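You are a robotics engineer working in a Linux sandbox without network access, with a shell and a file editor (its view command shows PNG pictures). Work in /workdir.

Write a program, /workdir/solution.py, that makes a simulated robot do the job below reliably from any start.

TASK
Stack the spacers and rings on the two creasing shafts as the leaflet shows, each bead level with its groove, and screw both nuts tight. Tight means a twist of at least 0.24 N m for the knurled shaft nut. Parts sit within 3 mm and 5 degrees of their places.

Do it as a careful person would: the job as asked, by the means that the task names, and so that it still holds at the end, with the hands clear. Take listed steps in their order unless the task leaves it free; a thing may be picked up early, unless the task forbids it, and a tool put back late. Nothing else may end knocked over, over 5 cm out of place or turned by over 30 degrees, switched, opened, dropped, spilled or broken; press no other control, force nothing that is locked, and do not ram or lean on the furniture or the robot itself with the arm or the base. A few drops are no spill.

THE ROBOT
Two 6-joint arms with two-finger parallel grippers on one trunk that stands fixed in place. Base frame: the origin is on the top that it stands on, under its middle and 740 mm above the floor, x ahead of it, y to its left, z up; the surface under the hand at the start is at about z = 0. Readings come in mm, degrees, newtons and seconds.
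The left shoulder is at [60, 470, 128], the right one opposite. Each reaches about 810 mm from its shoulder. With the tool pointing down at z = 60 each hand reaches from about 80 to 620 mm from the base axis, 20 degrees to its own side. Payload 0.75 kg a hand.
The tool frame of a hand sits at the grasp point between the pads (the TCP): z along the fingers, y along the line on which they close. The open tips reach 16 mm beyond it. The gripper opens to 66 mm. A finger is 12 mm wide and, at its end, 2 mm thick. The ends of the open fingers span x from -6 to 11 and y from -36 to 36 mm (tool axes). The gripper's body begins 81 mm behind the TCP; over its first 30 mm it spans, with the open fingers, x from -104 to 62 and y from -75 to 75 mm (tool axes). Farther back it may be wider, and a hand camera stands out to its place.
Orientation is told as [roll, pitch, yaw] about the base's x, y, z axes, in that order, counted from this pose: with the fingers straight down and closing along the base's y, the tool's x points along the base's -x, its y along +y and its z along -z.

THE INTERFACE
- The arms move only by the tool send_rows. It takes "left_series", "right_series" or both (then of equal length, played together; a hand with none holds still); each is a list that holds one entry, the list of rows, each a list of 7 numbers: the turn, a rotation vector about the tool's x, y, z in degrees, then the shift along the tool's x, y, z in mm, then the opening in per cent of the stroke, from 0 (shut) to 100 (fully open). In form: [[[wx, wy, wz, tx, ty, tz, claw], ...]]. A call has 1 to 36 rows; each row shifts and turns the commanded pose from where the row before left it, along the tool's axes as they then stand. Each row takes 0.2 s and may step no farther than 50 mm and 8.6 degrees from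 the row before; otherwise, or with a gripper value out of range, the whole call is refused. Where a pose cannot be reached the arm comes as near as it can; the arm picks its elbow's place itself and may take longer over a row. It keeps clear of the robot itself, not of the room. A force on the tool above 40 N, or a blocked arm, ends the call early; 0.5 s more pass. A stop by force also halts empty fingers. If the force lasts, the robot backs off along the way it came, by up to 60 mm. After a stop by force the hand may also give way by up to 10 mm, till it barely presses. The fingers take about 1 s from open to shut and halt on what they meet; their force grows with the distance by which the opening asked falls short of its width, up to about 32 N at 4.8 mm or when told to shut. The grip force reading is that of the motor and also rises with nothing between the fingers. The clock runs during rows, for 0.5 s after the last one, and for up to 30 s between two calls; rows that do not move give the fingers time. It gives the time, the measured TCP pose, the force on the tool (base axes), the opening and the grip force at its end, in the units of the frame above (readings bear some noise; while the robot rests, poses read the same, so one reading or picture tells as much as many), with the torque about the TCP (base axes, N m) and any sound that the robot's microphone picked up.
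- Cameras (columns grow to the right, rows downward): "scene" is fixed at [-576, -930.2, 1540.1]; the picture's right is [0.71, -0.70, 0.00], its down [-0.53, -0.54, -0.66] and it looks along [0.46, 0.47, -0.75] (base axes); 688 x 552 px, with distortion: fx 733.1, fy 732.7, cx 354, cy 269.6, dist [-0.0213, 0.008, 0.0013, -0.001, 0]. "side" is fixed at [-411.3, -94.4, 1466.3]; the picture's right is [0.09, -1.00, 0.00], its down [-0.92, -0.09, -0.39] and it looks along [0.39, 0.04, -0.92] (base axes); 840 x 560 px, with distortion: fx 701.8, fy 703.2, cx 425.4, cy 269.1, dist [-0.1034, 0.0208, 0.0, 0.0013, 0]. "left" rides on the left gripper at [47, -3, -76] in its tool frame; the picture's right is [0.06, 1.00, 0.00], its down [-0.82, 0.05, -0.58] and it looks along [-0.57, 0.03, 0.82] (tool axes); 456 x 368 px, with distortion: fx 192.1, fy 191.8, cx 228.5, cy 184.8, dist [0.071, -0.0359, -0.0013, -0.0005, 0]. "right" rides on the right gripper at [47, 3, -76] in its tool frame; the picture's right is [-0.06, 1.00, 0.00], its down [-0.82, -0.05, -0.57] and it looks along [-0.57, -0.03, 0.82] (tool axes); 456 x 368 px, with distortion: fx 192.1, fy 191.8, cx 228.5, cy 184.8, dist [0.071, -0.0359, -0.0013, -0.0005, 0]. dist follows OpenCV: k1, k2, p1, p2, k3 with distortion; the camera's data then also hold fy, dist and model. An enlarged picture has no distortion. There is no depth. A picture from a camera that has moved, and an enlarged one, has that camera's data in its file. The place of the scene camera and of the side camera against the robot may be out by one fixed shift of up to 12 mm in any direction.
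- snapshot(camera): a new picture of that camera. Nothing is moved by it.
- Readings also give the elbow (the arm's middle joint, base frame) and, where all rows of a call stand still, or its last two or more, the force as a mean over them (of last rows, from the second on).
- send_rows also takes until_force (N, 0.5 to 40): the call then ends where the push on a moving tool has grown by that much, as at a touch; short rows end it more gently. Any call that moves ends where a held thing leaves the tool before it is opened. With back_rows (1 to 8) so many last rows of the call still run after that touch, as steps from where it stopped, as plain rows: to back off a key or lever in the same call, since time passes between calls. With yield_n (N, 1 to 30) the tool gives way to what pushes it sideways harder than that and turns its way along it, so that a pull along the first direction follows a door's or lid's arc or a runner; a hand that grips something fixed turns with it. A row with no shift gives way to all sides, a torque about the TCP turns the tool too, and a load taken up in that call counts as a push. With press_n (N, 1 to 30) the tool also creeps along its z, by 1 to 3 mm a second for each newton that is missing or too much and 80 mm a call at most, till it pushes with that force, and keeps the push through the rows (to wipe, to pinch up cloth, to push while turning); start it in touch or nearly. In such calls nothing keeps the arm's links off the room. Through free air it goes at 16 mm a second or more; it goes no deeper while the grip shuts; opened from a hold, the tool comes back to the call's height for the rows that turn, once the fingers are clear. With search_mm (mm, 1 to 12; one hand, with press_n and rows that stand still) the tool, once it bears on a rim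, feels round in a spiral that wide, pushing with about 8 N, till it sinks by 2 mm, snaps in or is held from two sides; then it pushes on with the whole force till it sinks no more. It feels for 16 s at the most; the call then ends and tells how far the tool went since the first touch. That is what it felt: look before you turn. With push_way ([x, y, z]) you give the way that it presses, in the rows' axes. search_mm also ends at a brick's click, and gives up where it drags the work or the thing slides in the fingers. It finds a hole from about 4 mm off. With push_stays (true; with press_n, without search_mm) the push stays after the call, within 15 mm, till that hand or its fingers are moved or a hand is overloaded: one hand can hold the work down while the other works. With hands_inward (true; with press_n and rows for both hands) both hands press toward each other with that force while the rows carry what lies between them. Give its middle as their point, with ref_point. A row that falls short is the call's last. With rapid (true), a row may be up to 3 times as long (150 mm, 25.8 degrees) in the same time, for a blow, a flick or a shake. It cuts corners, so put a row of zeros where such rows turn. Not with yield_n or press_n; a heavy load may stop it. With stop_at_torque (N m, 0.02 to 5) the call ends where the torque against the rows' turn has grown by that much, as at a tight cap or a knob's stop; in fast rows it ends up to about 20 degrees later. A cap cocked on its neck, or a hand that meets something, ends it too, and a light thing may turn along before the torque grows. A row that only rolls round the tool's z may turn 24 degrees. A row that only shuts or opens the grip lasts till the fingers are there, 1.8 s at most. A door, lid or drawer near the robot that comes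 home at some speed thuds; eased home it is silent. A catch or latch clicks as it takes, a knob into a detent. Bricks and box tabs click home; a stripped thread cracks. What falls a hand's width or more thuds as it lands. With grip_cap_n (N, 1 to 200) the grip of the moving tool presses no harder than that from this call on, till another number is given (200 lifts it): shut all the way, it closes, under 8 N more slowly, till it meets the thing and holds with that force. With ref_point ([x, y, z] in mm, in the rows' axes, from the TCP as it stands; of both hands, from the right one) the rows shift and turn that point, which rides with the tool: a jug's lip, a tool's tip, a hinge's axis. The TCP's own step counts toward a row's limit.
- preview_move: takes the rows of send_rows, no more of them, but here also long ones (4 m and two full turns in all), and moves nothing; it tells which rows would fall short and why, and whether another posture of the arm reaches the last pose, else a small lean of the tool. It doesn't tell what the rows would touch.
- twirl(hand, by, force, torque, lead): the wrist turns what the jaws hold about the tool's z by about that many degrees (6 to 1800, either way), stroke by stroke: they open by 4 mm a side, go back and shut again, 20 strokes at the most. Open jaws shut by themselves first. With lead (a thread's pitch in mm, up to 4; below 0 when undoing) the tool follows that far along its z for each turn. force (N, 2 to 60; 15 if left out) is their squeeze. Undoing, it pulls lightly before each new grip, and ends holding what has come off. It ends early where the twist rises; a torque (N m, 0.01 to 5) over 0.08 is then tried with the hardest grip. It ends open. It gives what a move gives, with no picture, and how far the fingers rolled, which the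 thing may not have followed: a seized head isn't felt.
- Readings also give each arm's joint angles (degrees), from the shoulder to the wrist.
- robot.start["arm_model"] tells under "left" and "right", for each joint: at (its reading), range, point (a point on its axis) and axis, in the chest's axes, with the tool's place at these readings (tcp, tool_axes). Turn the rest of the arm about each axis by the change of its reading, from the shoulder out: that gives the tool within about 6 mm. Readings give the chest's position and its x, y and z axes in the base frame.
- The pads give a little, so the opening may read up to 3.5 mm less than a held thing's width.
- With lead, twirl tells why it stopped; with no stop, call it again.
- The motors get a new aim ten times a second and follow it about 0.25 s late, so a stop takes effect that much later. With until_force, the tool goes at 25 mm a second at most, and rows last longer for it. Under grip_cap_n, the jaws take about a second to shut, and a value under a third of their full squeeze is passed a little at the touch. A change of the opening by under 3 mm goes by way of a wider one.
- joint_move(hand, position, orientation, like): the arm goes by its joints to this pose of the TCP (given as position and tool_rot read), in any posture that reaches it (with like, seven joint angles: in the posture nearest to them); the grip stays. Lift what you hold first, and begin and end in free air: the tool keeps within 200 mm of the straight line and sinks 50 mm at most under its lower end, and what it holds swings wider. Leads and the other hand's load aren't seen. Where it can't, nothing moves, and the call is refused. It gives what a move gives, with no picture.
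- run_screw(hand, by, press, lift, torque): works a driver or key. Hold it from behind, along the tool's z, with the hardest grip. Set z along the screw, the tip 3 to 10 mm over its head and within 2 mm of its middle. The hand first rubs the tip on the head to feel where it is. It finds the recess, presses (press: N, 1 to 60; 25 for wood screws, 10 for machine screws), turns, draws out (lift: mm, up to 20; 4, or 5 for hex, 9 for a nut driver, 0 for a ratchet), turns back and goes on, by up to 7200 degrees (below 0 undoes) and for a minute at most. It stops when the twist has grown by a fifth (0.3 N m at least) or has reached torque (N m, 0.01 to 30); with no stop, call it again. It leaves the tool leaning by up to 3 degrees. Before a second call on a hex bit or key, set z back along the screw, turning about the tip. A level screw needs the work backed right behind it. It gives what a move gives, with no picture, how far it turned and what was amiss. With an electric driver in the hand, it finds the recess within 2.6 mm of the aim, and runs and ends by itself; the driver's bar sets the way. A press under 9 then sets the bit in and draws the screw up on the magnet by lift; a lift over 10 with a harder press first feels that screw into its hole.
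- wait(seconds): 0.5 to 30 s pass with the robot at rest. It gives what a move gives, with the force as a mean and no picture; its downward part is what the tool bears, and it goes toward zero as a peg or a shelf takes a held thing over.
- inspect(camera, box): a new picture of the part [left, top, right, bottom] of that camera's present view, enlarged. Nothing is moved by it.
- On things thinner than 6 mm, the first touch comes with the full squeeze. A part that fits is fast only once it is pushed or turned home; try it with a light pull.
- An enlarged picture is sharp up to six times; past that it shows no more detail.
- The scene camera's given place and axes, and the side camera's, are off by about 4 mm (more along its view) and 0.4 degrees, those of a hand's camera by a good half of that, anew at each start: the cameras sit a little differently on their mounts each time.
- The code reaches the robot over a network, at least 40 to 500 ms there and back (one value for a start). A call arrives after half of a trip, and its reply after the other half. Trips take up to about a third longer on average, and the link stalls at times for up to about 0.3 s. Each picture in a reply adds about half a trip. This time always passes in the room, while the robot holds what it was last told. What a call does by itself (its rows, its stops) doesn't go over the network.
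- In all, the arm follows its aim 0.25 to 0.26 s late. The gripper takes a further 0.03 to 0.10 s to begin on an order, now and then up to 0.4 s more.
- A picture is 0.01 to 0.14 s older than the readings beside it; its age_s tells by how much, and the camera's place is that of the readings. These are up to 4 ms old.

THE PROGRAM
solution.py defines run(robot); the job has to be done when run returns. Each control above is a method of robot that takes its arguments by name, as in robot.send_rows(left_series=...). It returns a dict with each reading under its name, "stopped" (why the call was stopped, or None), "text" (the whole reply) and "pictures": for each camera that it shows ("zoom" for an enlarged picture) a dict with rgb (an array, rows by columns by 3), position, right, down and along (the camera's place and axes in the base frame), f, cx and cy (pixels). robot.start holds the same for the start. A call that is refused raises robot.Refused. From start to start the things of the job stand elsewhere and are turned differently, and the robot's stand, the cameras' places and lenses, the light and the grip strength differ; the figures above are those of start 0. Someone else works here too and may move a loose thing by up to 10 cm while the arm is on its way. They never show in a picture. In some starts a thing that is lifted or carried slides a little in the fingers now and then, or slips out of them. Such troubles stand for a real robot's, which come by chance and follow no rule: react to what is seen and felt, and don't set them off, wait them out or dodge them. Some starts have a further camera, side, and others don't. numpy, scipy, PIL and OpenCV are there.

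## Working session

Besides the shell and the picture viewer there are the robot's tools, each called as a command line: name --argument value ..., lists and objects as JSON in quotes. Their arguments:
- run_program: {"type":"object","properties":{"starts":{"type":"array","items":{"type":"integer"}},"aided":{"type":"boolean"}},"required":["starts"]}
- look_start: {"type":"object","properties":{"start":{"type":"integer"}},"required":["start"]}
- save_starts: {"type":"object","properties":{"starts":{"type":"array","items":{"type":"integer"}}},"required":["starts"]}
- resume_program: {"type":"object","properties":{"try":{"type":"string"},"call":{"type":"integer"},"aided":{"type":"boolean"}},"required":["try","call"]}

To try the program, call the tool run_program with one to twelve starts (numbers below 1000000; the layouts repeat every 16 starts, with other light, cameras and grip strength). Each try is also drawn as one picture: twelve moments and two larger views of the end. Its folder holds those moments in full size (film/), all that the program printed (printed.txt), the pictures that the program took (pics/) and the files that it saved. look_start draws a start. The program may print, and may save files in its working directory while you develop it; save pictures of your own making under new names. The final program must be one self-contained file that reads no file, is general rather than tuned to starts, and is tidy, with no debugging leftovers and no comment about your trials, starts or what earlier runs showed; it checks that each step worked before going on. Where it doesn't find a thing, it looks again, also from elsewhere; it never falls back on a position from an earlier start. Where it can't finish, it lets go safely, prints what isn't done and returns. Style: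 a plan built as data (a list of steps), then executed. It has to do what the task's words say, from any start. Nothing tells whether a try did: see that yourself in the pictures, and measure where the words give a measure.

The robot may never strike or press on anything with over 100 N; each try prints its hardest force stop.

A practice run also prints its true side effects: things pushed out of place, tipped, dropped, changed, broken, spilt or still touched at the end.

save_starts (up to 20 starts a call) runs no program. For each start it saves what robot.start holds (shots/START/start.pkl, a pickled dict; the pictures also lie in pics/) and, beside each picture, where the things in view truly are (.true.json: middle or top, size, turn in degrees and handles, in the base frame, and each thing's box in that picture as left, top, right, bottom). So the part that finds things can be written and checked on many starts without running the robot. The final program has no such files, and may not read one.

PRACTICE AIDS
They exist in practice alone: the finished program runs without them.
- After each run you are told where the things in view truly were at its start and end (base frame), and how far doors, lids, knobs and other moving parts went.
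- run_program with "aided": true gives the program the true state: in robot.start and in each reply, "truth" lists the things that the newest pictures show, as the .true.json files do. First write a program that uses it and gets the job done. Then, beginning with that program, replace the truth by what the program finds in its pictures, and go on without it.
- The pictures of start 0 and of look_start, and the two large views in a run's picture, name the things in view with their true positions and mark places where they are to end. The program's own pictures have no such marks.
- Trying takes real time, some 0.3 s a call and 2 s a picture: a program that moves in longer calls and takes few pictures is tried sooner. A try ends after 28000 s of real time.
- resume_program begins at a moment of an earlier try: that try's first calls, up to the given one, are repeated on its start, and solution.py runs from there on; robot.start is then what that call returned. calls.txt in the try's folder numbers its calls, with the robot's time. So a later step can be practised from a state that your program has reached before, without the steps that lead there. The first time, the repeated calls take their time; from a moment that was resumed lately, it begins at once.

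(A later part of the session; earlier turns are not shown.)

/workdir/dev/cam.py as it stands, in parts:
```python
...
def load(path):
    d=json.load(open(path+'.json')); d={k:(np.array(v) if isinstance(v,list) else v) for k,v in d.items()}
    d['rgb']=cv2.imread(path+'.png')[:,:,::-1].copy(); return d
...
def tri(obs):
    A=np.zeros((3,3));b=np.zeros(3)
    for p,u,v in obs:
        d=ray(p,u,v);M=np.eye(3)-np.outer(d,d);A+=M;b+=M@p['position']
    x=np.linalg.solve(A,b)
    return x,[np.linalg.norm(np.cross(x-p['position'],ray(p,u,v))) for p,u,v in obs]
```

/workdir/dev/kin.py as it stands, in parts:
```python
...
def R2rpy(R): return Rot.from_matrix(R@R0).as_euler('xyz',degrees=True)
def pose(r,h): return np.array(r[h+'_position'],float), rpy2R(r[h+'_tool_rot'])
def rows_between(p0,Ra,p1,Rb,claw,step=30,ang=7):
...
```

View /workdir/dev/a.png

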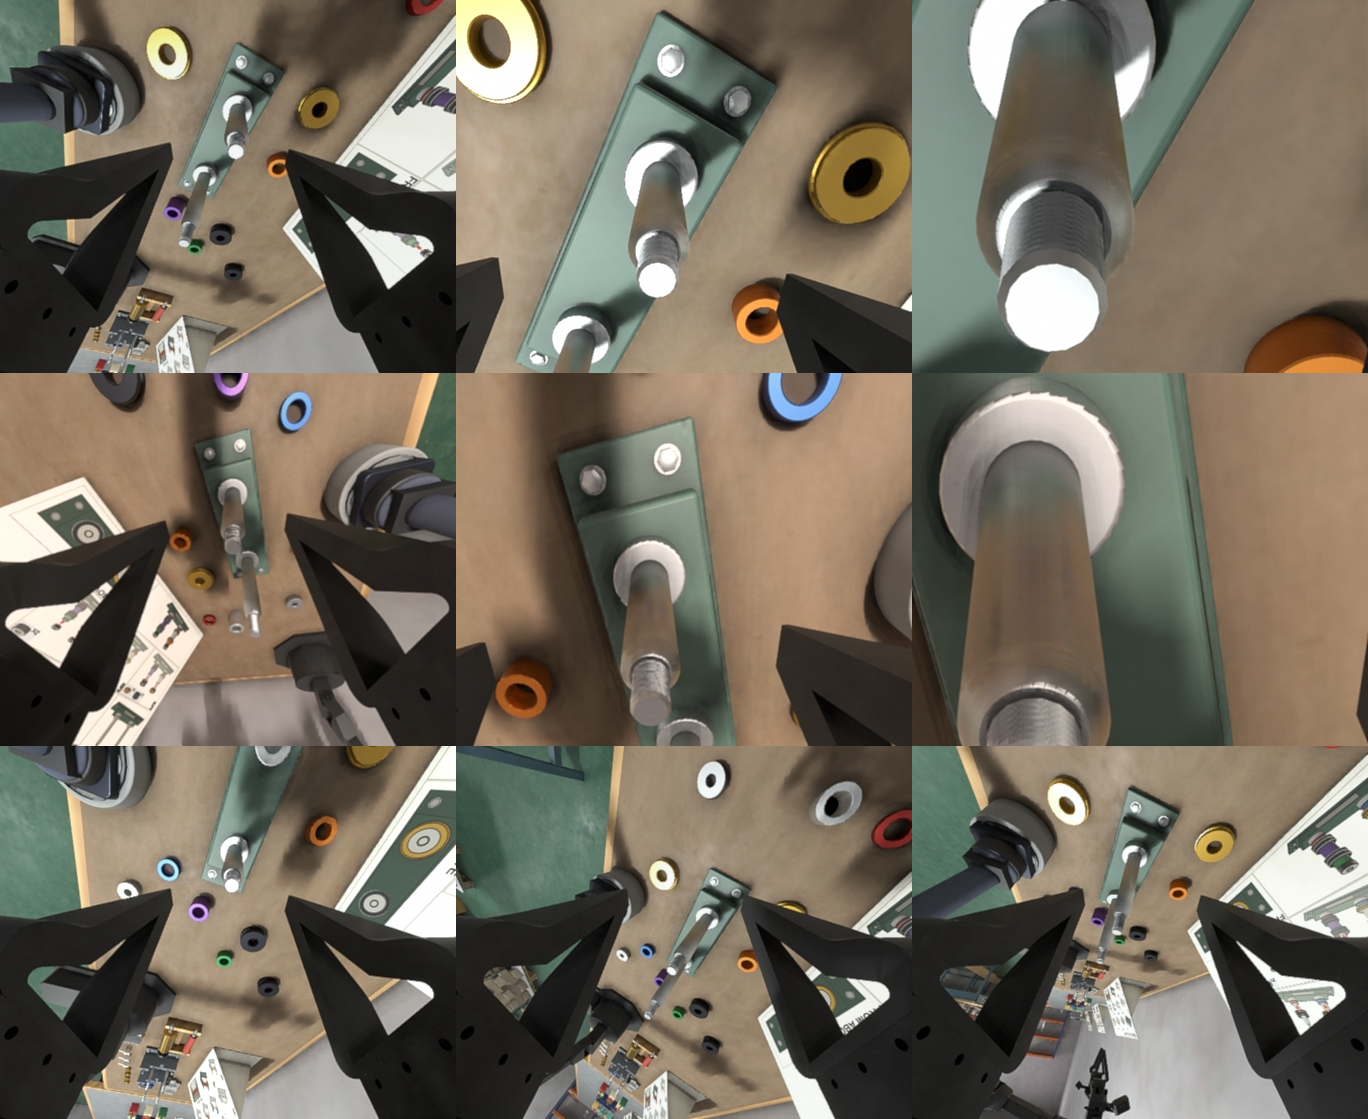

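View /workdir/dev/b.png

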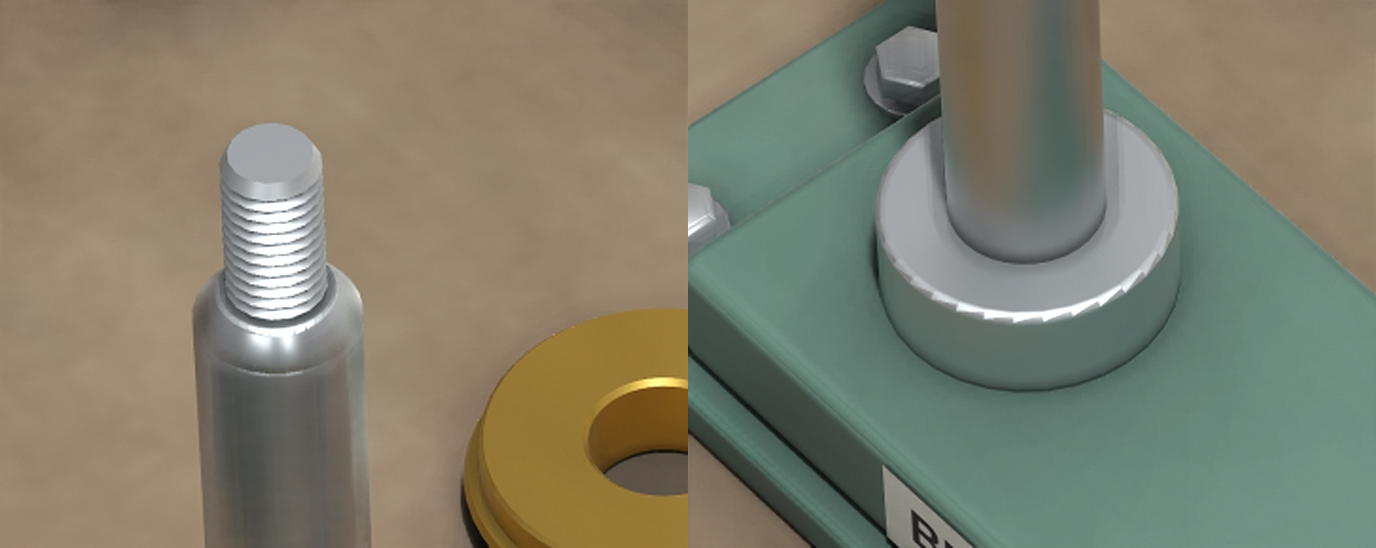

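```bash
cd /workdir
mkdir -p src; cat > src/a_geom.py <<'EOF'
import time

import cv2
import numpy as np
from scipy import ndimage, optimize

# ---------------------------------------------------------------- rigid motions

UP = np.array([0.0, 0.0, 1.0])
DOWNWARD = np.diag([-1.0, 1.0, -1.0])


def unit(v):
    return v / np.linalg.norm(v, axis=-1, keepdims=True)


def turn(vector):
    """Rotation matrix of a rotation vector in degrees."""
    return cv2.Rodrigues(np.radians(np.asarray(vector, float)))[0]


def turn_of(matrix):
    """Rotation vector, in degrees, of a rotation matrix."""
    return np.degrees(cv2.Rodrigues(np.ascontiguousarray(matrix))[0].ravel())


def frame(place=(0, 0, 0), axes=None):
    pose = np.eye(4)
    pose[:3, 3] = place
    if axes is not None:
        pose[:3, :3] = axes
    return pose


def nudge(step):
    """Pose of a step given as three turns in degrees and three shifts."""
    return frame(step[3:], turn(step[:3]))


def step_of(pose):
    return np.r_[turn_of(pose[:3, :3]), pose[:3, 3]]


def inverse(pose):
    return frame(-pose[:3, :3].T @ pose[:3, 3], pose[:3, :3].T)


def carry(pose, points):
    return np.asarray(points, float) @ pose[:3, :3].T + pose[:3, 3]


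def from_angles(roll, pitch, yaw):
    return turn([0, 0, yaw]) @ turn([0, pitch, 0]) @ turn([roll, 0, 0]) @ DOWNWARD


def swing(a, b):
    """The shortest rotation that takes direction a to direction b."""
    axis = np.cross(a, b)
    size = np.linalg.norm(axis)
    if size < 1e-9:
        return np.eye(3)
    return turn(axis / size * np.degrees(np.arctan2(size, a @ b)))


def angle_between(a, b):
    return float(np.degrees(np.arccos(np.clip(unit(a) @ unit(b), -1, 1))))


EOF
cat > src/b_vision.py <<'EOF'
# ---------------------------------------------------------------- pictures and shape fitting

class View:
    """An enlarged (distortion-free) picture, its camera pose and its edge strengths."""

    def __init__(self, picture, pose=None):
        self.rgb = np.asarray(picture["rgb"])
        self.f = float(picture["f"])
        self.centre = np.array([picture["cx"], picture["cy"]], float)
        self.size = np.array(self.rgb.shape[1::-1])
        self.pose = camera_pose(picture) if pose is None else pose
        self.hidden = np.zeros(self.rgb.shape[:2], np.uint8)
        self.slopes = {}

    @property
    def place(self):
        return self.pose[:3, 3]

    def project(self, points):
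        local = carry(inverse(self.pose), points)
        return local[..., :2] / np.maximum(local[..., 2:], 1.0) * self.f + self.centre

    def rays(self, pixels):
        flat = (np.asarray(pixels, float) - self.centre) / self.f
        return np.concatenate([flat, np.ones_like(flat[..., :1])], -1) @ self.pose[:3, :3].T

    def on_level(self, pixels, z):
        rays = self.rays(pixels)
        return self.place + rays * ((z - self.place[2]) / rays[..., 2:])

    def shows(self, pixels, margin=2):
        inside = np.all((pixels > margin) & (pixels < self.size - 1 - margin), -1)
        at = np.clip(np.round(pixels), 0, self.size - 1).astype(int)
        return inside & (self.hidden[at[..., 1], at[..., 0]] == 0)

    def hide(self, points, margin=2.0):
        """Leave out the part of the picture that the hull of these points covers."""
        hull = cv2.convexHull(np.clip(self.project(points), -5000, 5000).astype(np.int32))
        cv2.fillConvexPoly(self.hidden, hull, 1)
        cv2.polylines(self.hidden, [hull], True, 1, max(1, int(2 * margin * self.f / 180)))

    def slope(self, blur):
        """Colour structure tensor (xx, xy, yy) of the picture at a blur in pixels."""
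        if blur not in self.slopes:
            colour = cv2.GaussianBlur(shades(self.rgb), (0, 0), blur)
            gx = cv2.Sobel(colour, cv2.CV_32F, 1, 0, scale=(blur + 0.5) / 4)
            gy = cv2.Sobel(colour, cv2.CV_32F, 0, 1, scale=(blur + 0.5) / 4)
            self.slopes[blur] = np.dstack([(gx * gx).sum(2), (gx * gy).sum(2), (gy * gy).sum(2)])
        return self.slopes[blur]

    def edge_strength(self, pixels, normals, blur):
        """Contrast across the given normals, at pixels of shape (points, samples, 2)."""
        tensor = sample(self.slope(blur), pixels)
        nx, ny = normals[:, None, 0], normals[:, None, 1]
        across = tensor[..., 0] * nx * nx + 2 * tensor[..., 1] * nx * ny + tensor[..., 2] * ny * ny
        along = tensor[..., 0] + tensor[..., 2] - across
        return np.sqrt(np.maximum(across - 3 * along, 0))


def camera_pose(picture):
    u, _, vt = np.linalg.svd(np.column_stack([picture["right"], picture["down"], picture["along"]]))
    return frame(picture["position"], u @ vt)


def shades(rgb):
    """Log brightness and two colour opponents, all little affected by shadow and exposure."""
    log = np.log(rgb.astype(np.float32) + 25)
    r, g, b = log[..., 0], log[..., 1], log[..., 2]
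    return np.dstack([(r + g + b) / 3, 1.6 * (r - g), 0.6 * (r + g - 2 * b)])


def sample(image, pixels):
    pixels = np.asarray(pixels, np.float32)
    return cv2.remap(image, pixels[..., 0], pixels[..., 1], cv2.INTER_LINEAR)


class Shape:
    """Edges of a rigid thing made of upright tubes and boxes, in its own frame."""

    def __init__(self):
        self.points, self.tangents, self.weights = np.zeros((0, 3)), np.zeros((0, 3)), np.zeros(0)
        self.tubes, self.boxes, self.flanks = [], [], []

    def edge(self, points, tangents, weight):
        self.points = np.vstack([self.points, points])
        self.tangents = np.vstack([self.tangents, tangents])
        self.weights = np.r_[self.weights, np.full(len(points), float(weight))]

    def circle(self, xy, z, radius, count, weight=1.0):
        a = (np.arange(count) + 0.5) * 2 * np.pi / count
        c, s = np.cos(a), np.sin(a)
        self.edge(np.c_[xy[0] + radius * c, xy[1] + radius * s, z + 0 * a], np.c_[-s, c, 0 * a], weight)

    def line(self, a, b, count, weight=1.0):
        a, b = np.array(a, float), np.array(b, float)
        share = (np.arange(count)[:, None] + 0.5) / count
        self.edge(a + share * (b - a), np.tile(unit(b - a), (count, 1)), weight)

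    def rectangle(self, half, z, gap, weight=1.0):
        corners = [(half[0] * i, half[1] * j, z) for i, j in ((1, 1), (-1, 1), (-1, -1), (1, -1))]
        for a, b in zip(corners, corners[1:] + corners[:1]):
            self.line(a, b, int(np.linalg.norm(np.subtract(a, b)) / gap), weight)

    def tube(self, xy, z0, z1, radius, bore=0.0, flank=0):
        self.tubes.append((np.array(xy, float), z0, z1, radius, bore))
        if flank:
            self.flanks.append((np.array(xy, float), z0, z1, radius, flank))

    def outline(self, eye):
        """All edge points for this eye point, and which of them the shape itself leaves in sight."""
        points, tangents, weights = [self.points], [self.tangents], [self.weights]
        for xy, z0, z1, radius, count in self.flanks:
            away = eye[:2] - xy
            spread = np.arccos(min(1.0, radius / np.linalg.norm(away)))
            z = z0 + (z1 - z0) * (np.arange(count) + 0.5) / count
            for a in np.arctan2(away[1], away[0]) + np.array([spread, -spread]):
                points.append(np.c_[np.tile(xy + radius * np.array([np.cos(a), np.sin(a)]), (count, 1)), z])
                tangents.append(np.tile(UP, (count, 1)))
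                weights.append(np.ones(count))
        points = np.vstack(points)
        return points, np.vstack(tangents), np.concatenate(weights), ~self.blocks(points, eye)

    def blocks(self, points, eye, skin=0.35):
        """Whether the lines from the points to the eye pass through the shape."""
        way = eye - points
        way[np.abs(way) < 1e-9] = 1e-9
        blocked = np.zeros(len(points), bool)

        def slab(axis, low, high):
            a, b = (low + skin - points[:, axis]) / way[:, axis], (high - skin - points[:, axis]) / way[:, axis]
            return np.minimum(a, b), np.maximum(a, b)

        def barrel(xy, radius):
            off, flat = points[:, :2] - xy, way[:, :2]
            a, b = (flat * flat).sum(1), (off * flat).sum(1)
            root = np.sqrt(np.maximum(b * b - a * ((off * off).sum(1) - radius ** 2), 0))
            return (-b - root) / a, (-b + root) / a

        for xy, z0, z1, radius, bore in self.tubes:
            (a, b), (c, d) = slab(2, z0, z1), barrel(xy, radius - skin)
            enter, leave = np.maximum(np.maximum(a, c), 0), np.minimum(np.minimum(b, d), 1)
            hit = enter < leave
            if bore:
                c, d = barrel(xy, bore + skin)
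                hit &= (enter < c) | (leave > d)
            blocked |= hit
        for low, high in self.boxes:
            spans = np.array([slab(i, low[i], high[i]) for i in range(3)])
            blocked |= np.maximum(spans[:, 0].max(0), 0) < np.minimum(spans[:, 1].min(0), 1)
        return blocked


def edges_in(view, shape, pose):
    """The shape's edge points that the view shows: local points, pixels, normals, weights."""
    points, tangents, weights, free = shape.outline(carry(inverse(pose), view.place))
    pixels = view.project(carry(pose, points))
    run = view.project(carry(pose, points + 0.1 * tangents)) - pixels + 1e-9
    keep = free & view.shows(pixels)
    return points[keep], pixels[keep], unit(run[keep] @ [[0, 1], [-1, 0]]), weights[keep]


CLEAR_EDGE = 0.06


def edge_offsets(view, pixels, normals, reach):
    """For each point, the way along its normal to the likeliest edge, and how clear that is."""
    steps = np.linspace(-reach, reach, int(4 * reach) + 1)
    strength = view.edge_strength(pixels[:, None] + steps[:, None] * normals[:, None], normals, 0.7)
    before, here, after = strength[:, :-2], strength[:, 1:-1], strength[:, 2:]
    clear = here ** 2 / (here ** 2 + CLEAR_EDGE ** 2) * ((here >= before) & (here > after))
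    best = (clear * here ** 0.3 * np.exp(-2 * (steps[1:-1] / reach) ** 2)).argmax(1)
    at = np.arange(len(best)), best
    bend = np.minimum(before[at] - 2 * here[at] + after[at], -1e-9)
    between = np.clip(0.5 * (before[at] - after[at]) / bend, -0.5, 0.5)
    return steps[best + 1] + between * (steps[1] - steps[0]), clear[at]


class Fit:
    def __init__(self, pose, score, count, sureness):
        self.pose, self.score, self.count, self.sureness = pose, score, count, sureness


def fit_shape(views, shape, pose, doubt, expected=None, reaches=(6, 4, 3, 2, 2)):
    """Draws the shape onto the edges in the views.

    doubt is the spread (six steps in the shape's frame) or the covariance of the expected pose.
    The fit's score is the share of the shape's visible edges that the pictures bear out.
    """
    expected = pose if expected is None else expected
    doubt = np.asarray(doubt, float)
    prior = np.diag(doubt ** -2.0) if doubt.ndim == 1 else np.linalg.inv(doubt)
    score, count, sureness = 0.0, 0, np.zeros((6, 6))
    for reach in reaches:
        found = []
        for view in views:
            points, pixels, normals, weights = edges_in(view, shape, pose)
            if len(points):
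                offsets, clear = edge_offsets(view, pixels, normals, reach * max(1.0, view.f / 500))
                found.append((view, points, pixels + offsets[:, None] * normals, normals, weights, clear))
        if not found:
            return Fit(pose, 0.0, 0, sureness)
        for _ in range(3):
            sureness, pull, borne, total = np.zeros((6, 6)), np.zeros(6), 0.0, 0.0
            for view, points, targets, normals, weights, clear in found:
                relative = inverse(view.pose) @ pose
                local = carry(relative, points)
                flat = local[:, :2] / local[:, 2:]
                grain = max(1.0, view.f / 500)
                miss = ((targets - flat * view.f - view.centre) * normals).sum(1) / grain
                push = np.c_[normals, -(normals * flat).sum(1)] * view.f / grain / local[:, 2:] @ relative[:3, :3]
                rows = np.c_[np.radians(np.cross(points, push)), push]
                trust = weights * clear / (1 + (miss / (0.25 * reach)) ** 2) ** 2
                sureness += rows.T @ (rows * trust[:, None])
                pull += rows.T @ (trust * miss)
                borne += (weights * clear * np.exp(-0.5 * (miss / 0.9) ** 2)).sum()
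                total += weights.sum()
            off = step_of(inverse(expected) @ pose)
            pose = pose @ nudge(np.linalg.solve(sureness + prior, pull - prior @ off))
        score, count = borne / total, sum(len(entry[1]) for entry in found)
    return Fit(pose, score, count, sureness)


def likely_poses(view, shape, poses, reach, keep=3, blur=1.5):
    """Slides the shape, in each of the poses, over the picture; gives the best matches as poses."""
    side = np.arange(-reach, reach + 0.1, 1.3 * blur)
    shifts = np.stack(np.meshgrid(side, side), -1).reshape(-1, 2)
    found = []
    for pose in poses:
        _, pixels, normals, weights = edges_in(view, shape, pose)
        if len(pixels) < 10:
            continue
        thin = slice(None, None, 1 + len(pixels) // 160)
        at = pixels[thin, None] + shifts
        strength = view.edge_strength(at, normals[thin], blur)
        clear = strength / (strength + 2 * CLEAR_EDGE) * view.shows(at)
        match = (weights[thin] @ clear / weights[thin].sum()).reshape(len(side), -1)
        peaks = np.flatnonzero(match == ndimage.maximum_filter(match, 5))
        middle = pixels.mean(0)
        for peak in peaks[np.argsort(-match.flat[peaks])[:keep]]:
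            found.append((match.flat[peak], pose, middle, shifts[peak]))
    best = []
    for _, pose, middle, shift in sorted(found, key=lambda entry: -entry[0])[:keep]:
        axes = swing(unit(view.rays(middle)), unit(view.rays(middle + shift)))
        best.append(frame(view.place - axes @ view.place, axes) @ pose)
    return best


EOF
cat > dev/calib.py <<'EOF'
import sys,pickle,json
exec(open('src/a_geom.py').read()+open('src/b_vision.py').read())
G=dict(px=35,py=117,pz=6,bx=30,by=85,bz=22,cr=17,cz=36,sy=55,sr=10,tz=163.5,tr=5,wx=20,wy=103,wr=6.5,wz=7,thr=6,bore=10.5,br=24.5)
def fixture(G,parts=(),F=None):
    s=Shape()
    s.rectangle((G['px'],G['py']),G['pz'],6); s.boxes.append(((-G['px'],-G['py'],-5),(G['px'],G['py'],G['pz'])))
    s.rectangle((G['bx'],G['by']),G['bz'],6,.5); s.boxes.append(((-G['bx'],-G['by'],0),(G['bx'],G['by'],G['bz'])))
    for y in (G['sy'],-G['sy']):
        s.circle((0,y),G['cz'],G['cr'],28); s.tube((0,y),20,G['cz'],G['cr'])
        s.tube((0,y),G['cz'],134,G['sr'],flank=14); s.tube((0,y),134,140,8.5); s.tube((0,y),143,161,G['thr'],flank=4)
        s.circle((0,y),G['tz'],G['tr'],20)
    for i in(1,-1):
        for j in(1,-1): s.circle((i*G['wx'],j*G['wy']),G['wz'],G['wr'],12)
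    for t in parts:
        xy=carry(inverse(F),t['centre'])[:2];h=t['size'][2];r=t['size'][0]/2
        if 'brass' in t['name']: r=G['br']
        b=6 if 'nut' in t['name'] else G['bore']
        s.circle(xy,h,r,24);s.circle(xy,h,b,16);s.tube(xy,0,h,r,b)
    return s
def finger_hull(w,side):
    return np.array([[x,side*(w/2+y),z] for x,y,z in [(7,0,16.5),(7,3,16.5),(-7,0,16.5),(-7,3,16.5),(17,0,-45),(-17,0,-75),(17,45,-45),(-17,45,-75),(17,70,-45)]])
def draw(view,shape,pose,im=None,col=(0,255,0),k=2):
    if im is None: im=cv2.resize(view.rgb[:,:,::-1],None,fx=k,fy=k,interpolation=cv2.INTER_CUBIC)
    _,px,n,w=edges_in(view,shape,pose)
    for p in px: cv2.circle(im,tuple(((p+.5)*k*8-4).round().astype(int)),8,col,-1,shift=3)
    return im
if __name__=='__main__':
    log,st=pickle.load(open('runs/005_start3/log.pkl','rb'))
    parts=[t for t in st['truth'] if t['size'][0]<55 and t['tilt']==0]
    F=frame((182,16,0))
    S=fixture(G,parts,F)
    out=[];ims=[]
    for i,l in enumerate(log):
        v=View(l['pic']);h=l['h'];r=l['r']
        T=frame(r[h+'_position'],from_angles(*r[h+'_tool_rot']))
        for s in(1,-1): v.hide(carry(T,finger_hull(66,s)))
        if v.f>200: init=[out[-1].pose]
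        else:
            c=v.place
            cands=[frame(c+d*UP-turn([0,0,a])@c,turn([0,0,a]))@F for a in(-6,-3,0,3,6) for d in(-10,5,20)]
            init=likely_poses(v,S,cands,36,keep=5)
        fits=[fit_shape([v],S,p,[5,5,5,50,50,50],reaches=(8,6,4,3,2,2)) for p in init]
        f=max(fits,key=lambda f:f.score);out.append(f)
        E=inverse(T)@F@inverse(f.pose)@T
        print(i,h[0],round(f.score,2),f.count,np.round(r[h+'_position']),step_of(E).round(1))
        im=draw(v,S,f.pose);im[cv2.resize(v.hidden,None,fx=2,fy=2)>0,2]+=40;ims.append(im)
    pickle.dump([f.pose for f in out],open('dev/fit5.pkl','wb'))
    cv2.imwrite('dev/a.png',np.vstack([np.hstack([ims[i] for i in (4,5)]),np.hstack([ims[i] for i in (35,36)])]))
EOF
time python3 dev/calib.py
```

```text
0 l 0.91 120 [302. 471. 324.] [ 3.4  1.1 -6.8 -2.4 -3.1 -7.3]
1 l 0.67 412 [250. 302. 297.] [ 4.3  0.6 -7.1  4.  -1.5 -0.9]
2 l 0.47 737 [180. 123. 257.] [ 3.5  0.5 -7.2  4.  -3.4  3.7]
3 l 0.45 648 [181.  68. 227.] [ 3.4  0.7 -7.4  5.4 -2.6  4.2]
4 l 0.32 624 [181.  66. 199.] [ 2.9 -0.3 -5.4 -0.4  1.   6.5]
5 l 0.19 367 [181.  66. 199.] [ 2.9  0.3 -5.2 -1.8  0.2  7.4]
6 l 0.28 84 [181.  66. 199.] [ 2.  -0.6 -3.7 -4.3 -0.5 14. ]
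7 l 0.33 618 [180.  53. 195.] [ 2.8  1.  -5.4  1.6  1.1 -5.2]
8 l 0.31 627 [179.  70. 188.] [ 2.4  1.3 -5.5  0.7  0.3 -7.3]
9 l 0.33 633 [189.  72. 190.] [ 3.  -0.6 -5.2  3.5  2.6  3.4]
10 l 0.32 600 [172.  70. 189.] [ 2.9 -0.3 -5.5  3.7  2.1  4.3]
11 l 0.4 632 [180.  68. 216.] [ 3.4  0.9 -7.3  4.8 -2.3  5.3]
12 l 0.43 596 [180.  67. 216.] [ 2.4  1.8 -6.7  6.5  0.5  2.2]
13 l 0.51 585 [180.  66. 216.] [ 0.   3.5 -7.6  2.8  4.   3.4]
14 l 0.46 570 [180.  66. 215.] [  4.7  -0.7  -6.8  -4.2   3.  -11. ]
15 l 0.34 543 [181.  66. 215.] [  2.8  -1.7  -6.2  -6.    6.8 -14.9]
16 l 0.38 634 [181.  66. 215.] [ 3.6  0.7 -6.2  3.8  0.9 -7.2]
17 l 0.68 474 [182. -46. 212.] [ 4.2 -0.2 -6.3  9.1  1.9 -3.2]
18 l 0.6 457 [182. -44. 177.] [ 4.1  0.7 -6.6  8.   0.9 -1.1]
19 l 0.69 464 [184. -54. 196.] [ 4.2  0.  -6.6  8.6  1.6 -3.6]
20 l 0.57 468 [181. -35. 181.] [ 4.5  0.2 -6.6  6.5  1.3 -1.9]
21 l 0.7 496 [182. -39. 227.] [ 3.8 -1.7 -6.2  7.4  1.  -9.9]
22 l 0.31 724 [182. 164. 207.] [ 3.7 -1.3 -4.7  1.8  1.5 -1.6]
23 l 0.3 589 [182. 165. 208.] [ 0.4 -1.4 -5.7  5.6 -5.9 12.3]
24 l 0.57 696 [181. 167. 209.] [ 3.9 -0.3 -7.   3.3 -4.4  4.1]
25 l 0.29 671 [182. 205. 168.] [ 3.2 -0.4 -5.5  2.4  2.3  7.2]
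26 l 0.22 530 [182. 204. 124.] [-0.3 -0.4 -5.9 -2.   0.2  1.9]
27 l 0.36 645 [102. 205. 148.] [ 1.  -0.6 -7.9  2.8 -1.7 14.4]
28 l 0.3 336 [260. 247. 150.] [ 2.3  0.2 -5.9  1.3 -1.4 -9.7]
29 l 0.42 459 [204. 304. 170.] [ 3.2 -2.6 -6.9 -3.5 -1.  11.8]
30 l 0.52 587 [200. 306. 248.] [ 3.7 -2.2 -6.6  0.5 -2.7  9.6]
31 r 0.83 122 [ 302. -470.  324.] [ 0.8 -2.1 -4.7  0.4  2.  -3.6]
32 r 0.73 346 [ 247. -300.  296.] [ 0.9 -1.8 -4.8 -2.6  5.2 -2.2]
33 r 0.64 736 [ 180. -124.  256.] [ 0.4 -1.  -4.9 -7.8  2.6 -2.1]
34 r 0.61 659 [181. -68. 224.] [ 0.3 -1.3 -5.  -7.1  2.1 -0.7]
35 r 0.59 624 [182. -66. 198.] [ 0.5 -2.2 -5.1 -5.7  2.3  3.9]
36 r 0.57 299 [182. -66. 198.] [ 0.7 -1.6 -5.  -7.7  2.6  5.9]
37 r 0.67 93 [182. -66. 198.] [ 0.3 -3.1 -4.8 -5.5  2.  10.3]
38 r 0.61 588 [183. -53. 196.] [ 0.4 -2.  -5.1 -6.   2.2  3.8]
39 r 0.58 622 [180. -69. 191.] [ 0.5 -2.2 -5.2 -5.8  2.4  3.8]
40 r 0.58 633 [191. -72. 190.] [ 0.5 -2.1 -5.1 -6.   2.2  3.9]
41 r 0.57 598 [172. -70. 190.] [ 0.5 -2.2 -5.2 -6.   2.6  4. ]
42 r 0.61 645 [180. -68. 214.] [ 0.5 -2.2 -5.1 -5.6  2.3  4. ]
43 r 0.64 554 [180. -67. 214.] [-0.2 -1.9 -5.  -2.7  5.5 -0.5]
44 r 0.5 554 [180. -67. 215.] [-1.8 -1.1 -5.1 -1.3  5.7  4.1]
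45 r 0.5 588 [180. -66. 214.] [ 2.  -1.6 -4.9 -6.1 -1.5  6.8]
46 r 0.56 548 [180. -66. 215.] [ 1.5 -0.2 -4.7 -0.9 -4.6 -0.6]
47 r 0.6 625 [181. -66. 215.] [ 0.7 -2.2 -5.1 -5.   1.9  4.1]
48 r 0.65 471 [183.  43. 213.] [ 0.2 -2.  -5.3 -5.1  1.2  0.3]
49 r 0.64 441 [184.  47. 181.] [ 0.4 -2.1 -5.3 -5.   2.1  0.8]
50 r 0.65 432 [183.  54. 193.] [ 0.2 -2.  -5.1 -5.1  1.8 -0. ]
51 r 0.64 461 [180.  38. 183.] [ 0.5 -2.1 -5.3 -4.4  2.2  0.8]
52 r 0.67 482 [181.  40. 224.] [ 0.3 -2.  -5.2 -5.5  1.7  1.4]
53 r 0.64 734 [ 182. -164.  205.] [ 0.9 -1.  -4.8 -5.7  1.4 -0.1]
54 r 0.57 633 [ 182. -165.  208.] [ 1.1 -1.2 -4.9 -6.2  3.2 -2.5]
55 r 0.55 779 [ 181. -167.  208.] [ 0.6 -1.8 -4.8 -4.2  1.6 -0.9]
56 r 0.62 715 [ 181. -205.  168.] [ 0.6 -1.4 -5.  -5.7  3.4 -1.2]
57 r 0.61 625 [ 182. -206.  122.] [ 0.2 -1.3 -5.2 -5.6  2.4 -0.7]
58 r 0.61 640 [ 103. -208.  145.] [-0.1 -1.2 -5.  -5.9  4.  -1.7]
59 r 0.67 436 [ 258. -248.  147.] [ 1.3 -1.  -4.9 -5.6  3.4 -1.1]
60 r 0.6 650 [ 205. -304.  172.] [ 1.3 -1.1 -4.8 -6.3  2.7 -0.6]
61 r 0.61 707 [ 201. -306.  246.] [ 1.3 -1.1 -4.8 -6.8  2.9 -1.1]
real	0m59.958s
user	0m49.065s
sys	0m8.571s
```

View /workdir/dev/a.png

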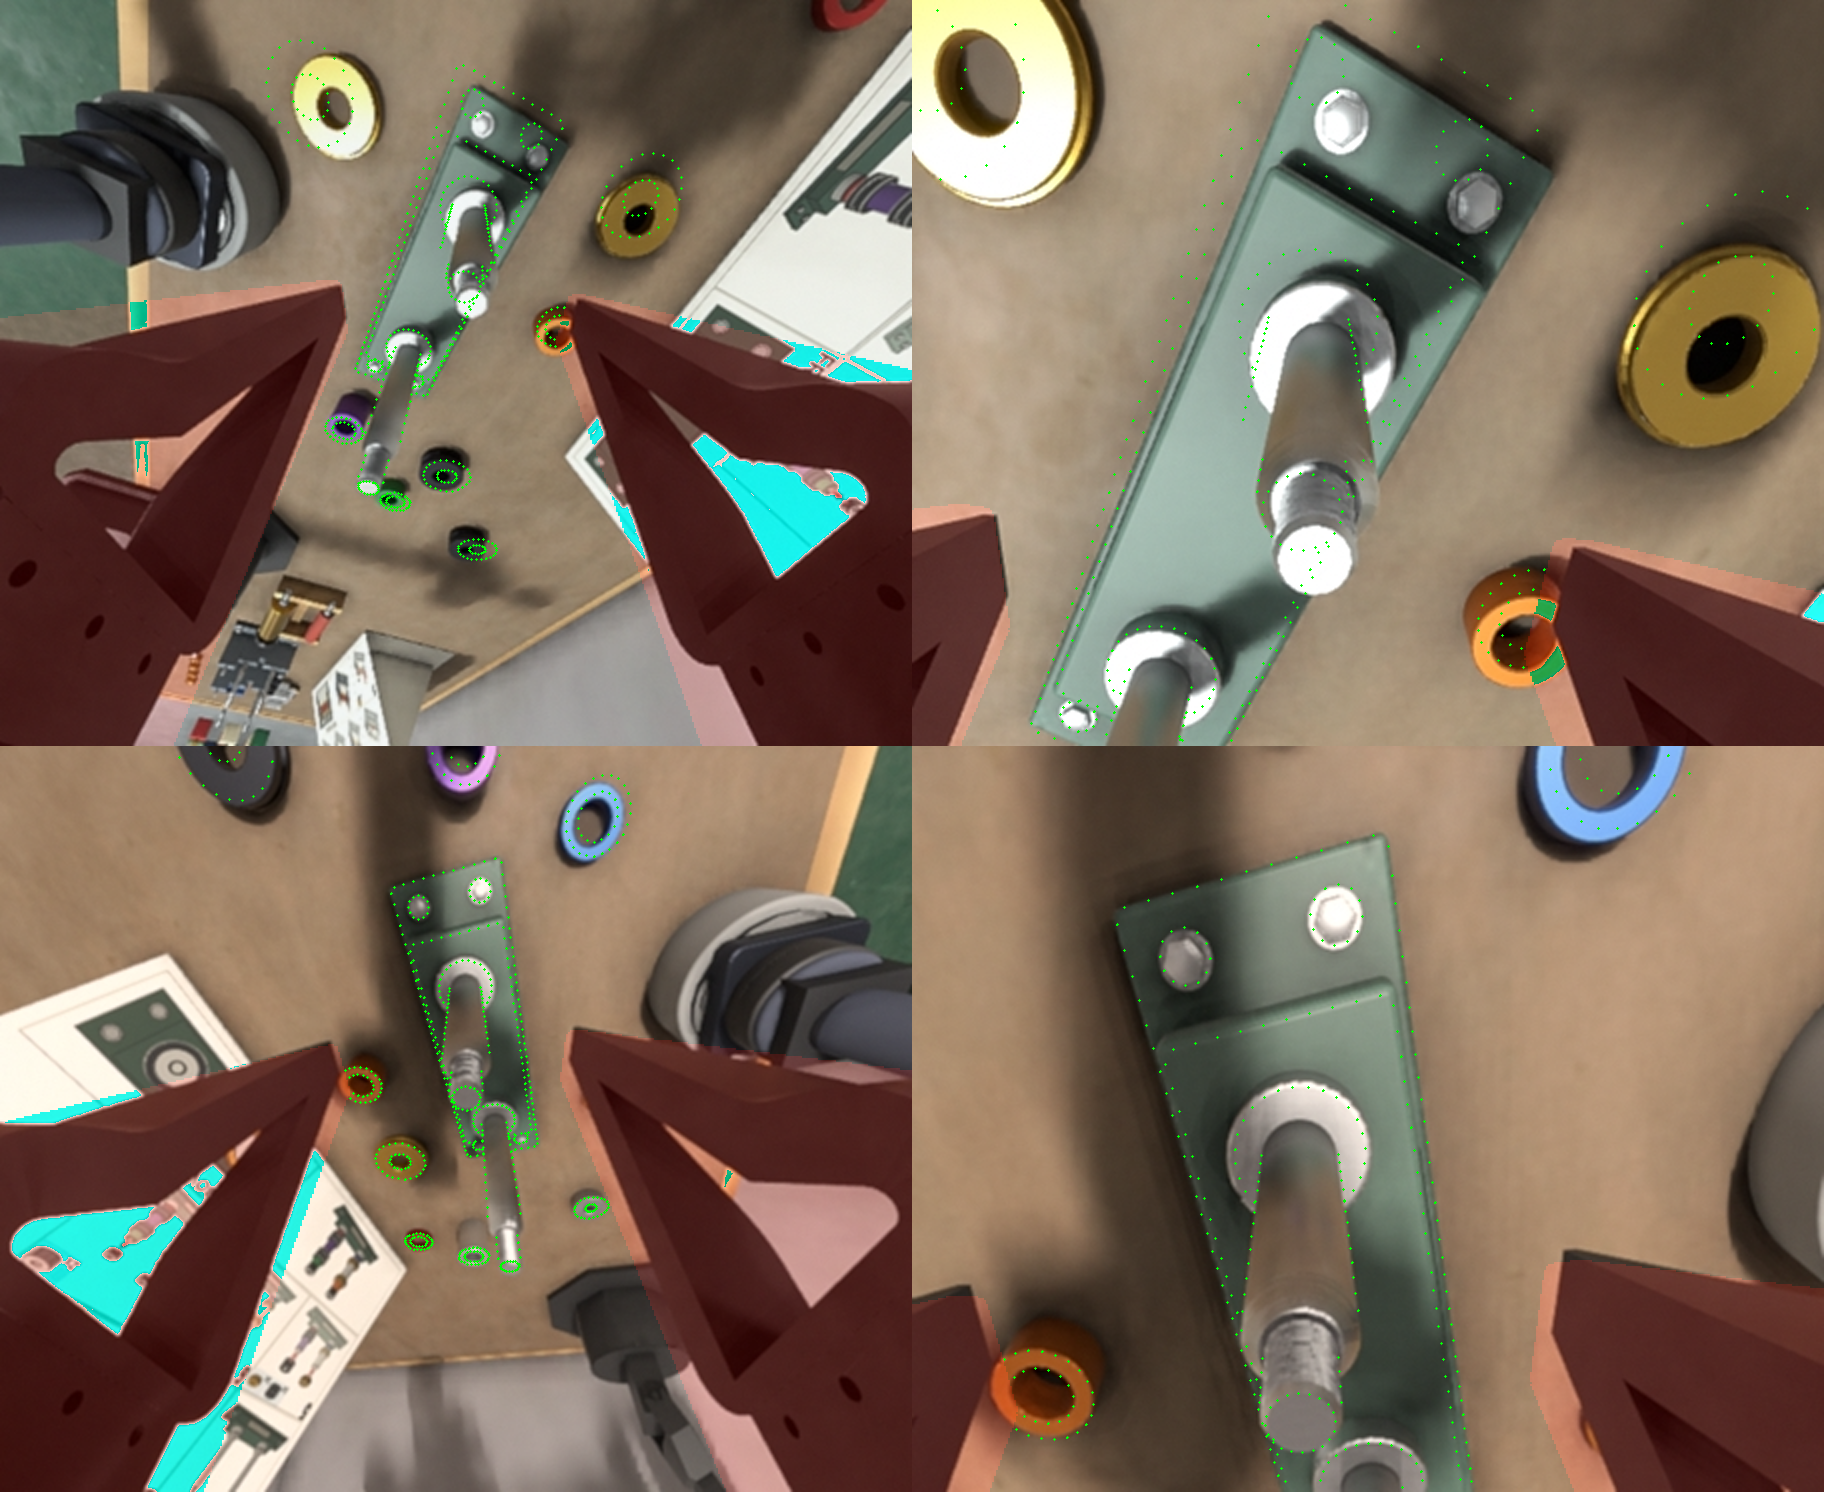

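```bash
cd /workdir; cat > dev/armkin.py <<'EOF'
class Kin:
    def __init__(s,model,chest):
        k=[0,1,3,4,5,6]
        s.at=np.array(model['at'])[k]; s.range=np.array(model['range'])[k]
        s.point=np.array(model['point'])[k]+chest; s.axis=unit(np.array(model['axis'])[k])
        u,_,vt=np.linalg.svd(np.array(model['tool_axes']).T)
        s.home=frame(np.array(model['tcp'])+chest,u@vt)
    def chain(s,q):
        T=np.eye(4);pts=[];ax=[]
        for p,a,d in zip(s.point,s.axis,q-s.at):
            pts.append(carry(T,p));ax.append(T[:3,:3]@a)
            R=turn(a*d);T=T@frame(p-R@p,R)
        return T@s.home,np.array(pts),np.array(ax)
    def fk(s,q): return s.chain(q)[0]
    def jac(s,q):
        T,p,a=s.chain(q)
        return np.vstack([a.T,np.radians(np.cross(a,T[:3,3]-p)).T])
    def ik(s,T,q):
        q=q.copy()
        for i in range(20):
            C=s.fk(q);e=np.r_[turn_of(T[:3,:3]@C[:3,:3].T),T[:3,3]-C[:3,3]]
            d=np.linalg.solve(s.jac(q),e);q+=d*min(1,20/max(abs(d).max(),1e-9))
            if abs(d).max()<1e-4:break
        return q
def joints(r,h): return np.array(r[h+'_joint angles'])[[0,1,3,4,5,6]]
def tool(r,h): return frame(r[h+'_position'],from_angles(*r[h+'_tool_rot']))
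EOF
cat > dev/t1.py <<'EOF'
import pickle
exec(open('src/a_geom.py').read()+open('dev/armkin.py').read())
np.set_printoptions(precision=2,suppress=True,linewidth=200)
log,st=pickle.load(open('runs/005_start3/log.pkl','rb'))
for l in log[:31]:
    if l['pic']['f']>200: continue
    h=l['h'];r=l['r'];K=Kin(st['arm_model'][h],np.array(st['chest position']))
    q=joints(r,h);T=tool(r,h);q2=K.ik(T,q);qc=K.ik(frame(*l['cmd']),q)
    J=K.jac(q);tau=J[:3].T@np.array(r[h+'_ft_torque'])+np.degrees(J[3:]).T@np.array(r[h+'_force'])/1000
    print(l['cmd'][0],T[:3,3].round(0),q.round(0),round(abs(q2-q).max(),1),'cmd-q',qc-q2,'tau',tau)
EOF
python3 dev/t1.py
```

```text
[300. 470. 325.] [302. 471. 324.] [ -0. -19.  91.  -0. 108.  -0.] 0.1 cmd-q [ 0.06 -0.44  0.25  0.1  -0.11 -0.01] tau [-0.25  0.16 -2.43 -0.16 -1.2  -0.03]
[250. 300. 300.] [250. 302. 297.] [ 42. -18.  96.  -0. 103.   2.] 0.1 cmd-q [-0.12  0.15 -0.76  0.5   0.19 -0.21] tau [-0.08  0.61  1.96 -0.01  0.9  -0.  ]
[180. 120. 260.] [180. 123. 257.] [71.  2. 82. -1. 97. -4.] 0.0 cmd-q [-0.11 -0.04 -0.57  0.57 -0.45 -0.14] tau [-0.07  0.89  3.29  0.06  2.03  0.01]
[180.  65. 230.] [181.  68. 227.] [74. 13. 74. -1. 95. -2.] 0.1 cmd-q [-0.07 -0.16 -0.32  0.63 -0.7   0.08] tau [-0.46  0.88  3.65 -0.14  2.63 -0.02]
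[180.  65. 200.] [181.  66. 199.] [74. 13. 79. -1. 89. -2.] 0.1 cmd-q [-0.08 -0.2   0.04  0.62 -0.43  0.01] tau [-0.26 -1.62 -2.19 -0.08 -0.56 -0.02]
[180.  50. 200.] [180.  53. 195.] [74. 16. 76. -1. 90. -1.] 0.1 cmd-q [-0.17 -0.13 -0.85  0.61  0.09 -0.18] tau [-0.24  1.15  3.82 -0.03  2.17 -0.05]
[180.  70. 200.] [179.  70. 188.] [74. 13. 81. -1. 88. -1.] 0.1 cmd-q [-0.5  -1.31 -0.38  0.64  0.   -0.42] tau [-0.16 -0.26 -4.01 -0.04 -2.67  0.05]
[190.  70. 200.] [189.  72. 190.] [72. 13. 81. -1. 88. -3.] 0.1 cmd-q [-0.36 -0.72 -0.91  0.57  0.16 -0.37] tau [-0.05  1.49  2.29  0.06  0.73  0.03]
[170.  70. 200.] [172.  70. 189.] [75. 12. 82. -1. 88. -0.] 0.1 cmd-q [-0.01 -1.41 -0.12  0.61 -0.27  0.07] tau [ 0.36 -0.08 -3.84  0.17 -2.66 -0.02]
[180.  65. 220.] [180.  68. 216.] [74. 12. 76. -1. 92. -1.] 0.1 cmd-q [-0.24  0.05 -0.87  0.62 -0.07 -0.11] tau [0.03 0.88 3.61 0.09 2.11 0.  ]
[180.  65. 220.] [180.  67. 216.] [74. 13. 76. -1. 92. 28.] 0.1 cmd-q [-0.25 -0.25 -0.47  0.69 -0.1   0.17] tau [ 0.04 -0.07  0.93  0.08  0.81  0.01]
[180.  65. 220.] [180.  66. 216.] [74. 13. 76. -1. 92. 74.] 0.1 cmd-q [-0.22 -0.32 -0.36  0.67 -0.17 -0.  ] tau [-0.    0.77  2.47  0.03  1.51 -0.03]
[180.  65. 220.] [180.  66. 215.] [ 74.  13.  76.  -1.  92. -46.] 0.1 cmd-q [-0.21 -0.53 -0.15  0.59 -0.29 -0.09] tau [0.02 0.21 0.91 0.07 0.75 0.03]
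[180.  65. 220.] [181.  66. 215.] [ 74.  13.  76.  -1.  92. -96.] 0.1 cmd-q [-0.19 -0.54 -0.14  0.8  -0.24 -0.37] tau [ 0.01  0.76  2.75 -0.02  1.51 -0.01]
[180.  65. 220.] [181.  66. 215.] [74. 13. 76. -1. 92. -7.] 0.1 cmd-q [-0.24 -0.58 -0.09  0.91 -0.23  0.  ] tau [-0.12  0.07  0.96 -0.03  0.75 -0.02]
[180. -45. 220.] [182. -46. 212.] [ 77.  47.  18.  -1. 116.  -4.] 0.3 cmd-q [-0.06 -1.89  1.93  0.84 -1.1   0.5 ] tau [-0.11 -0.41 -0.24 -0.12 -0.09  0.04]
[180. -45. 200.] [182. -44. 177.] [ 77.  43.  34.  -1. 107.  -4.] 0.1 cmd-q [-0.07 -2.11 -0.73  0.72 -0.43  0.43] tau [-0.31  1.99  0.18 -0.18 -1.03 -0.02]
[180. -55. 200.] [184. -54. 196.] [ 77.  47.  22.  -1. 112.  -4.] 0.6 cmd-q [ 0.16 -0.46  0.17  0.79 -0.27  0.55] tau [-0.08 -0.2   1.   -0.1   1.66  0.01]
[180. -35. 200.] [181. -35. 181.] [ 77.  38.  41.  -1. 103.  -4.] 0.1 cmd-q [-0.18 -1.83 -0.43  0.77 -0.3   0.09] tau [-0.05 -0.38 -3.21 -0.14 -3.27  0.04]
[180. -45. 260.] [182. -39. 227.] [ 77.  47.  16.  -1. 118.  -4.] 0.4 cmd-q [ 0.1  -2.75  0.42  0.73  1.56  0.44] tau [-0.19 -0.08  0.82 -0.09  1.48  0.01]
[180. 160. 240.] [182. 164. 207.] [ 58.  -1.  97.  18.  92. -23.] 0.1 cmd-q [ 0.13 -0.56 -5.59  1.06  4.97  1.92] tau [-0.4  -0.11 -3.58  0.38 -2.59  0.02]
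[180. 160. 240.] [182. 165. 208.] [ 64. -20. 118.   7.  60. -18.] 0.1 cmd-q [ 0.65 -0.55 -5.42 -0.3   4.69  1.65] tau [-0.34 -0.16 -2.54  0.06 -1.31  0.05]
[180. 160. 240.] [181. 167. 209.] [ 71.   7.  87.  -4. 106. -10.] 0.1 cmd-q [ 0.22  0.78 -7.16  0.57  5.87 -0.27] tau [-0.19  0.4   2.75  0.09  1.16 -0.04]
[180. 200. 200.] [182. 205. 168.] [ 66. -11. 113.  -1.  78.  -4.] 0.1 cmd-q [ 0.35 -0.94 -5.19  0.69  5.18  0.6 ] tau [ 0.25 -0.45 -2.93  0.01 -1.31 -0.03]
[180. 200. 150.] [182. 204. 124.] [ 66.  -9. 120.  -1.  69.  -4.] 0.1 cmd-q [ 0.33 -1.11 -4.    0.65  5.05  0.39] tau [ 0.05 -1.59 -1.91 -0.12 -0.01 -0.06]
[100. 200. 180.] [102. 205. 148.] [ 81. -14. 121.  -1.  74.  11.] 0.1 cmd-q [ 0.18 -1.17 -5.22  0.65  5.45  0.2 ] tau [-0.18  0.32 -1.54 -0.15 -1.55 -0.02]
[260. 240. 180.] [260. 247. 150.] [ 48.  -9. 115.  -1.  74. -22.] 0.0 cmd-q [ 0.51 -0.83 -4.99  0.6   5.19  0.45] tau [ 0.08  0.61  3.03 -0.    1.64 -0.03]
[200. 300. 200.] [204. 304. 170.] [ 50. -25. 126.  -1.  80. -20.] 0.1 cmd-q [ 0.87 -0.71 -5.24  0.58  5.84  0.96] tau [-0.12 -0.38 -2.91 -0.2  -1.88 -0.01]
[200. 300. 280.] [200. 306. 248.] [ 50. -26. 112.  -1.  96. -20.] 0.1 cmd-q [ 0.36  1.12 -6.98  0.62  5.03  0.42] tau [-0.25  0.98  1.68 -0.3  -0.18 -0.01]
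```

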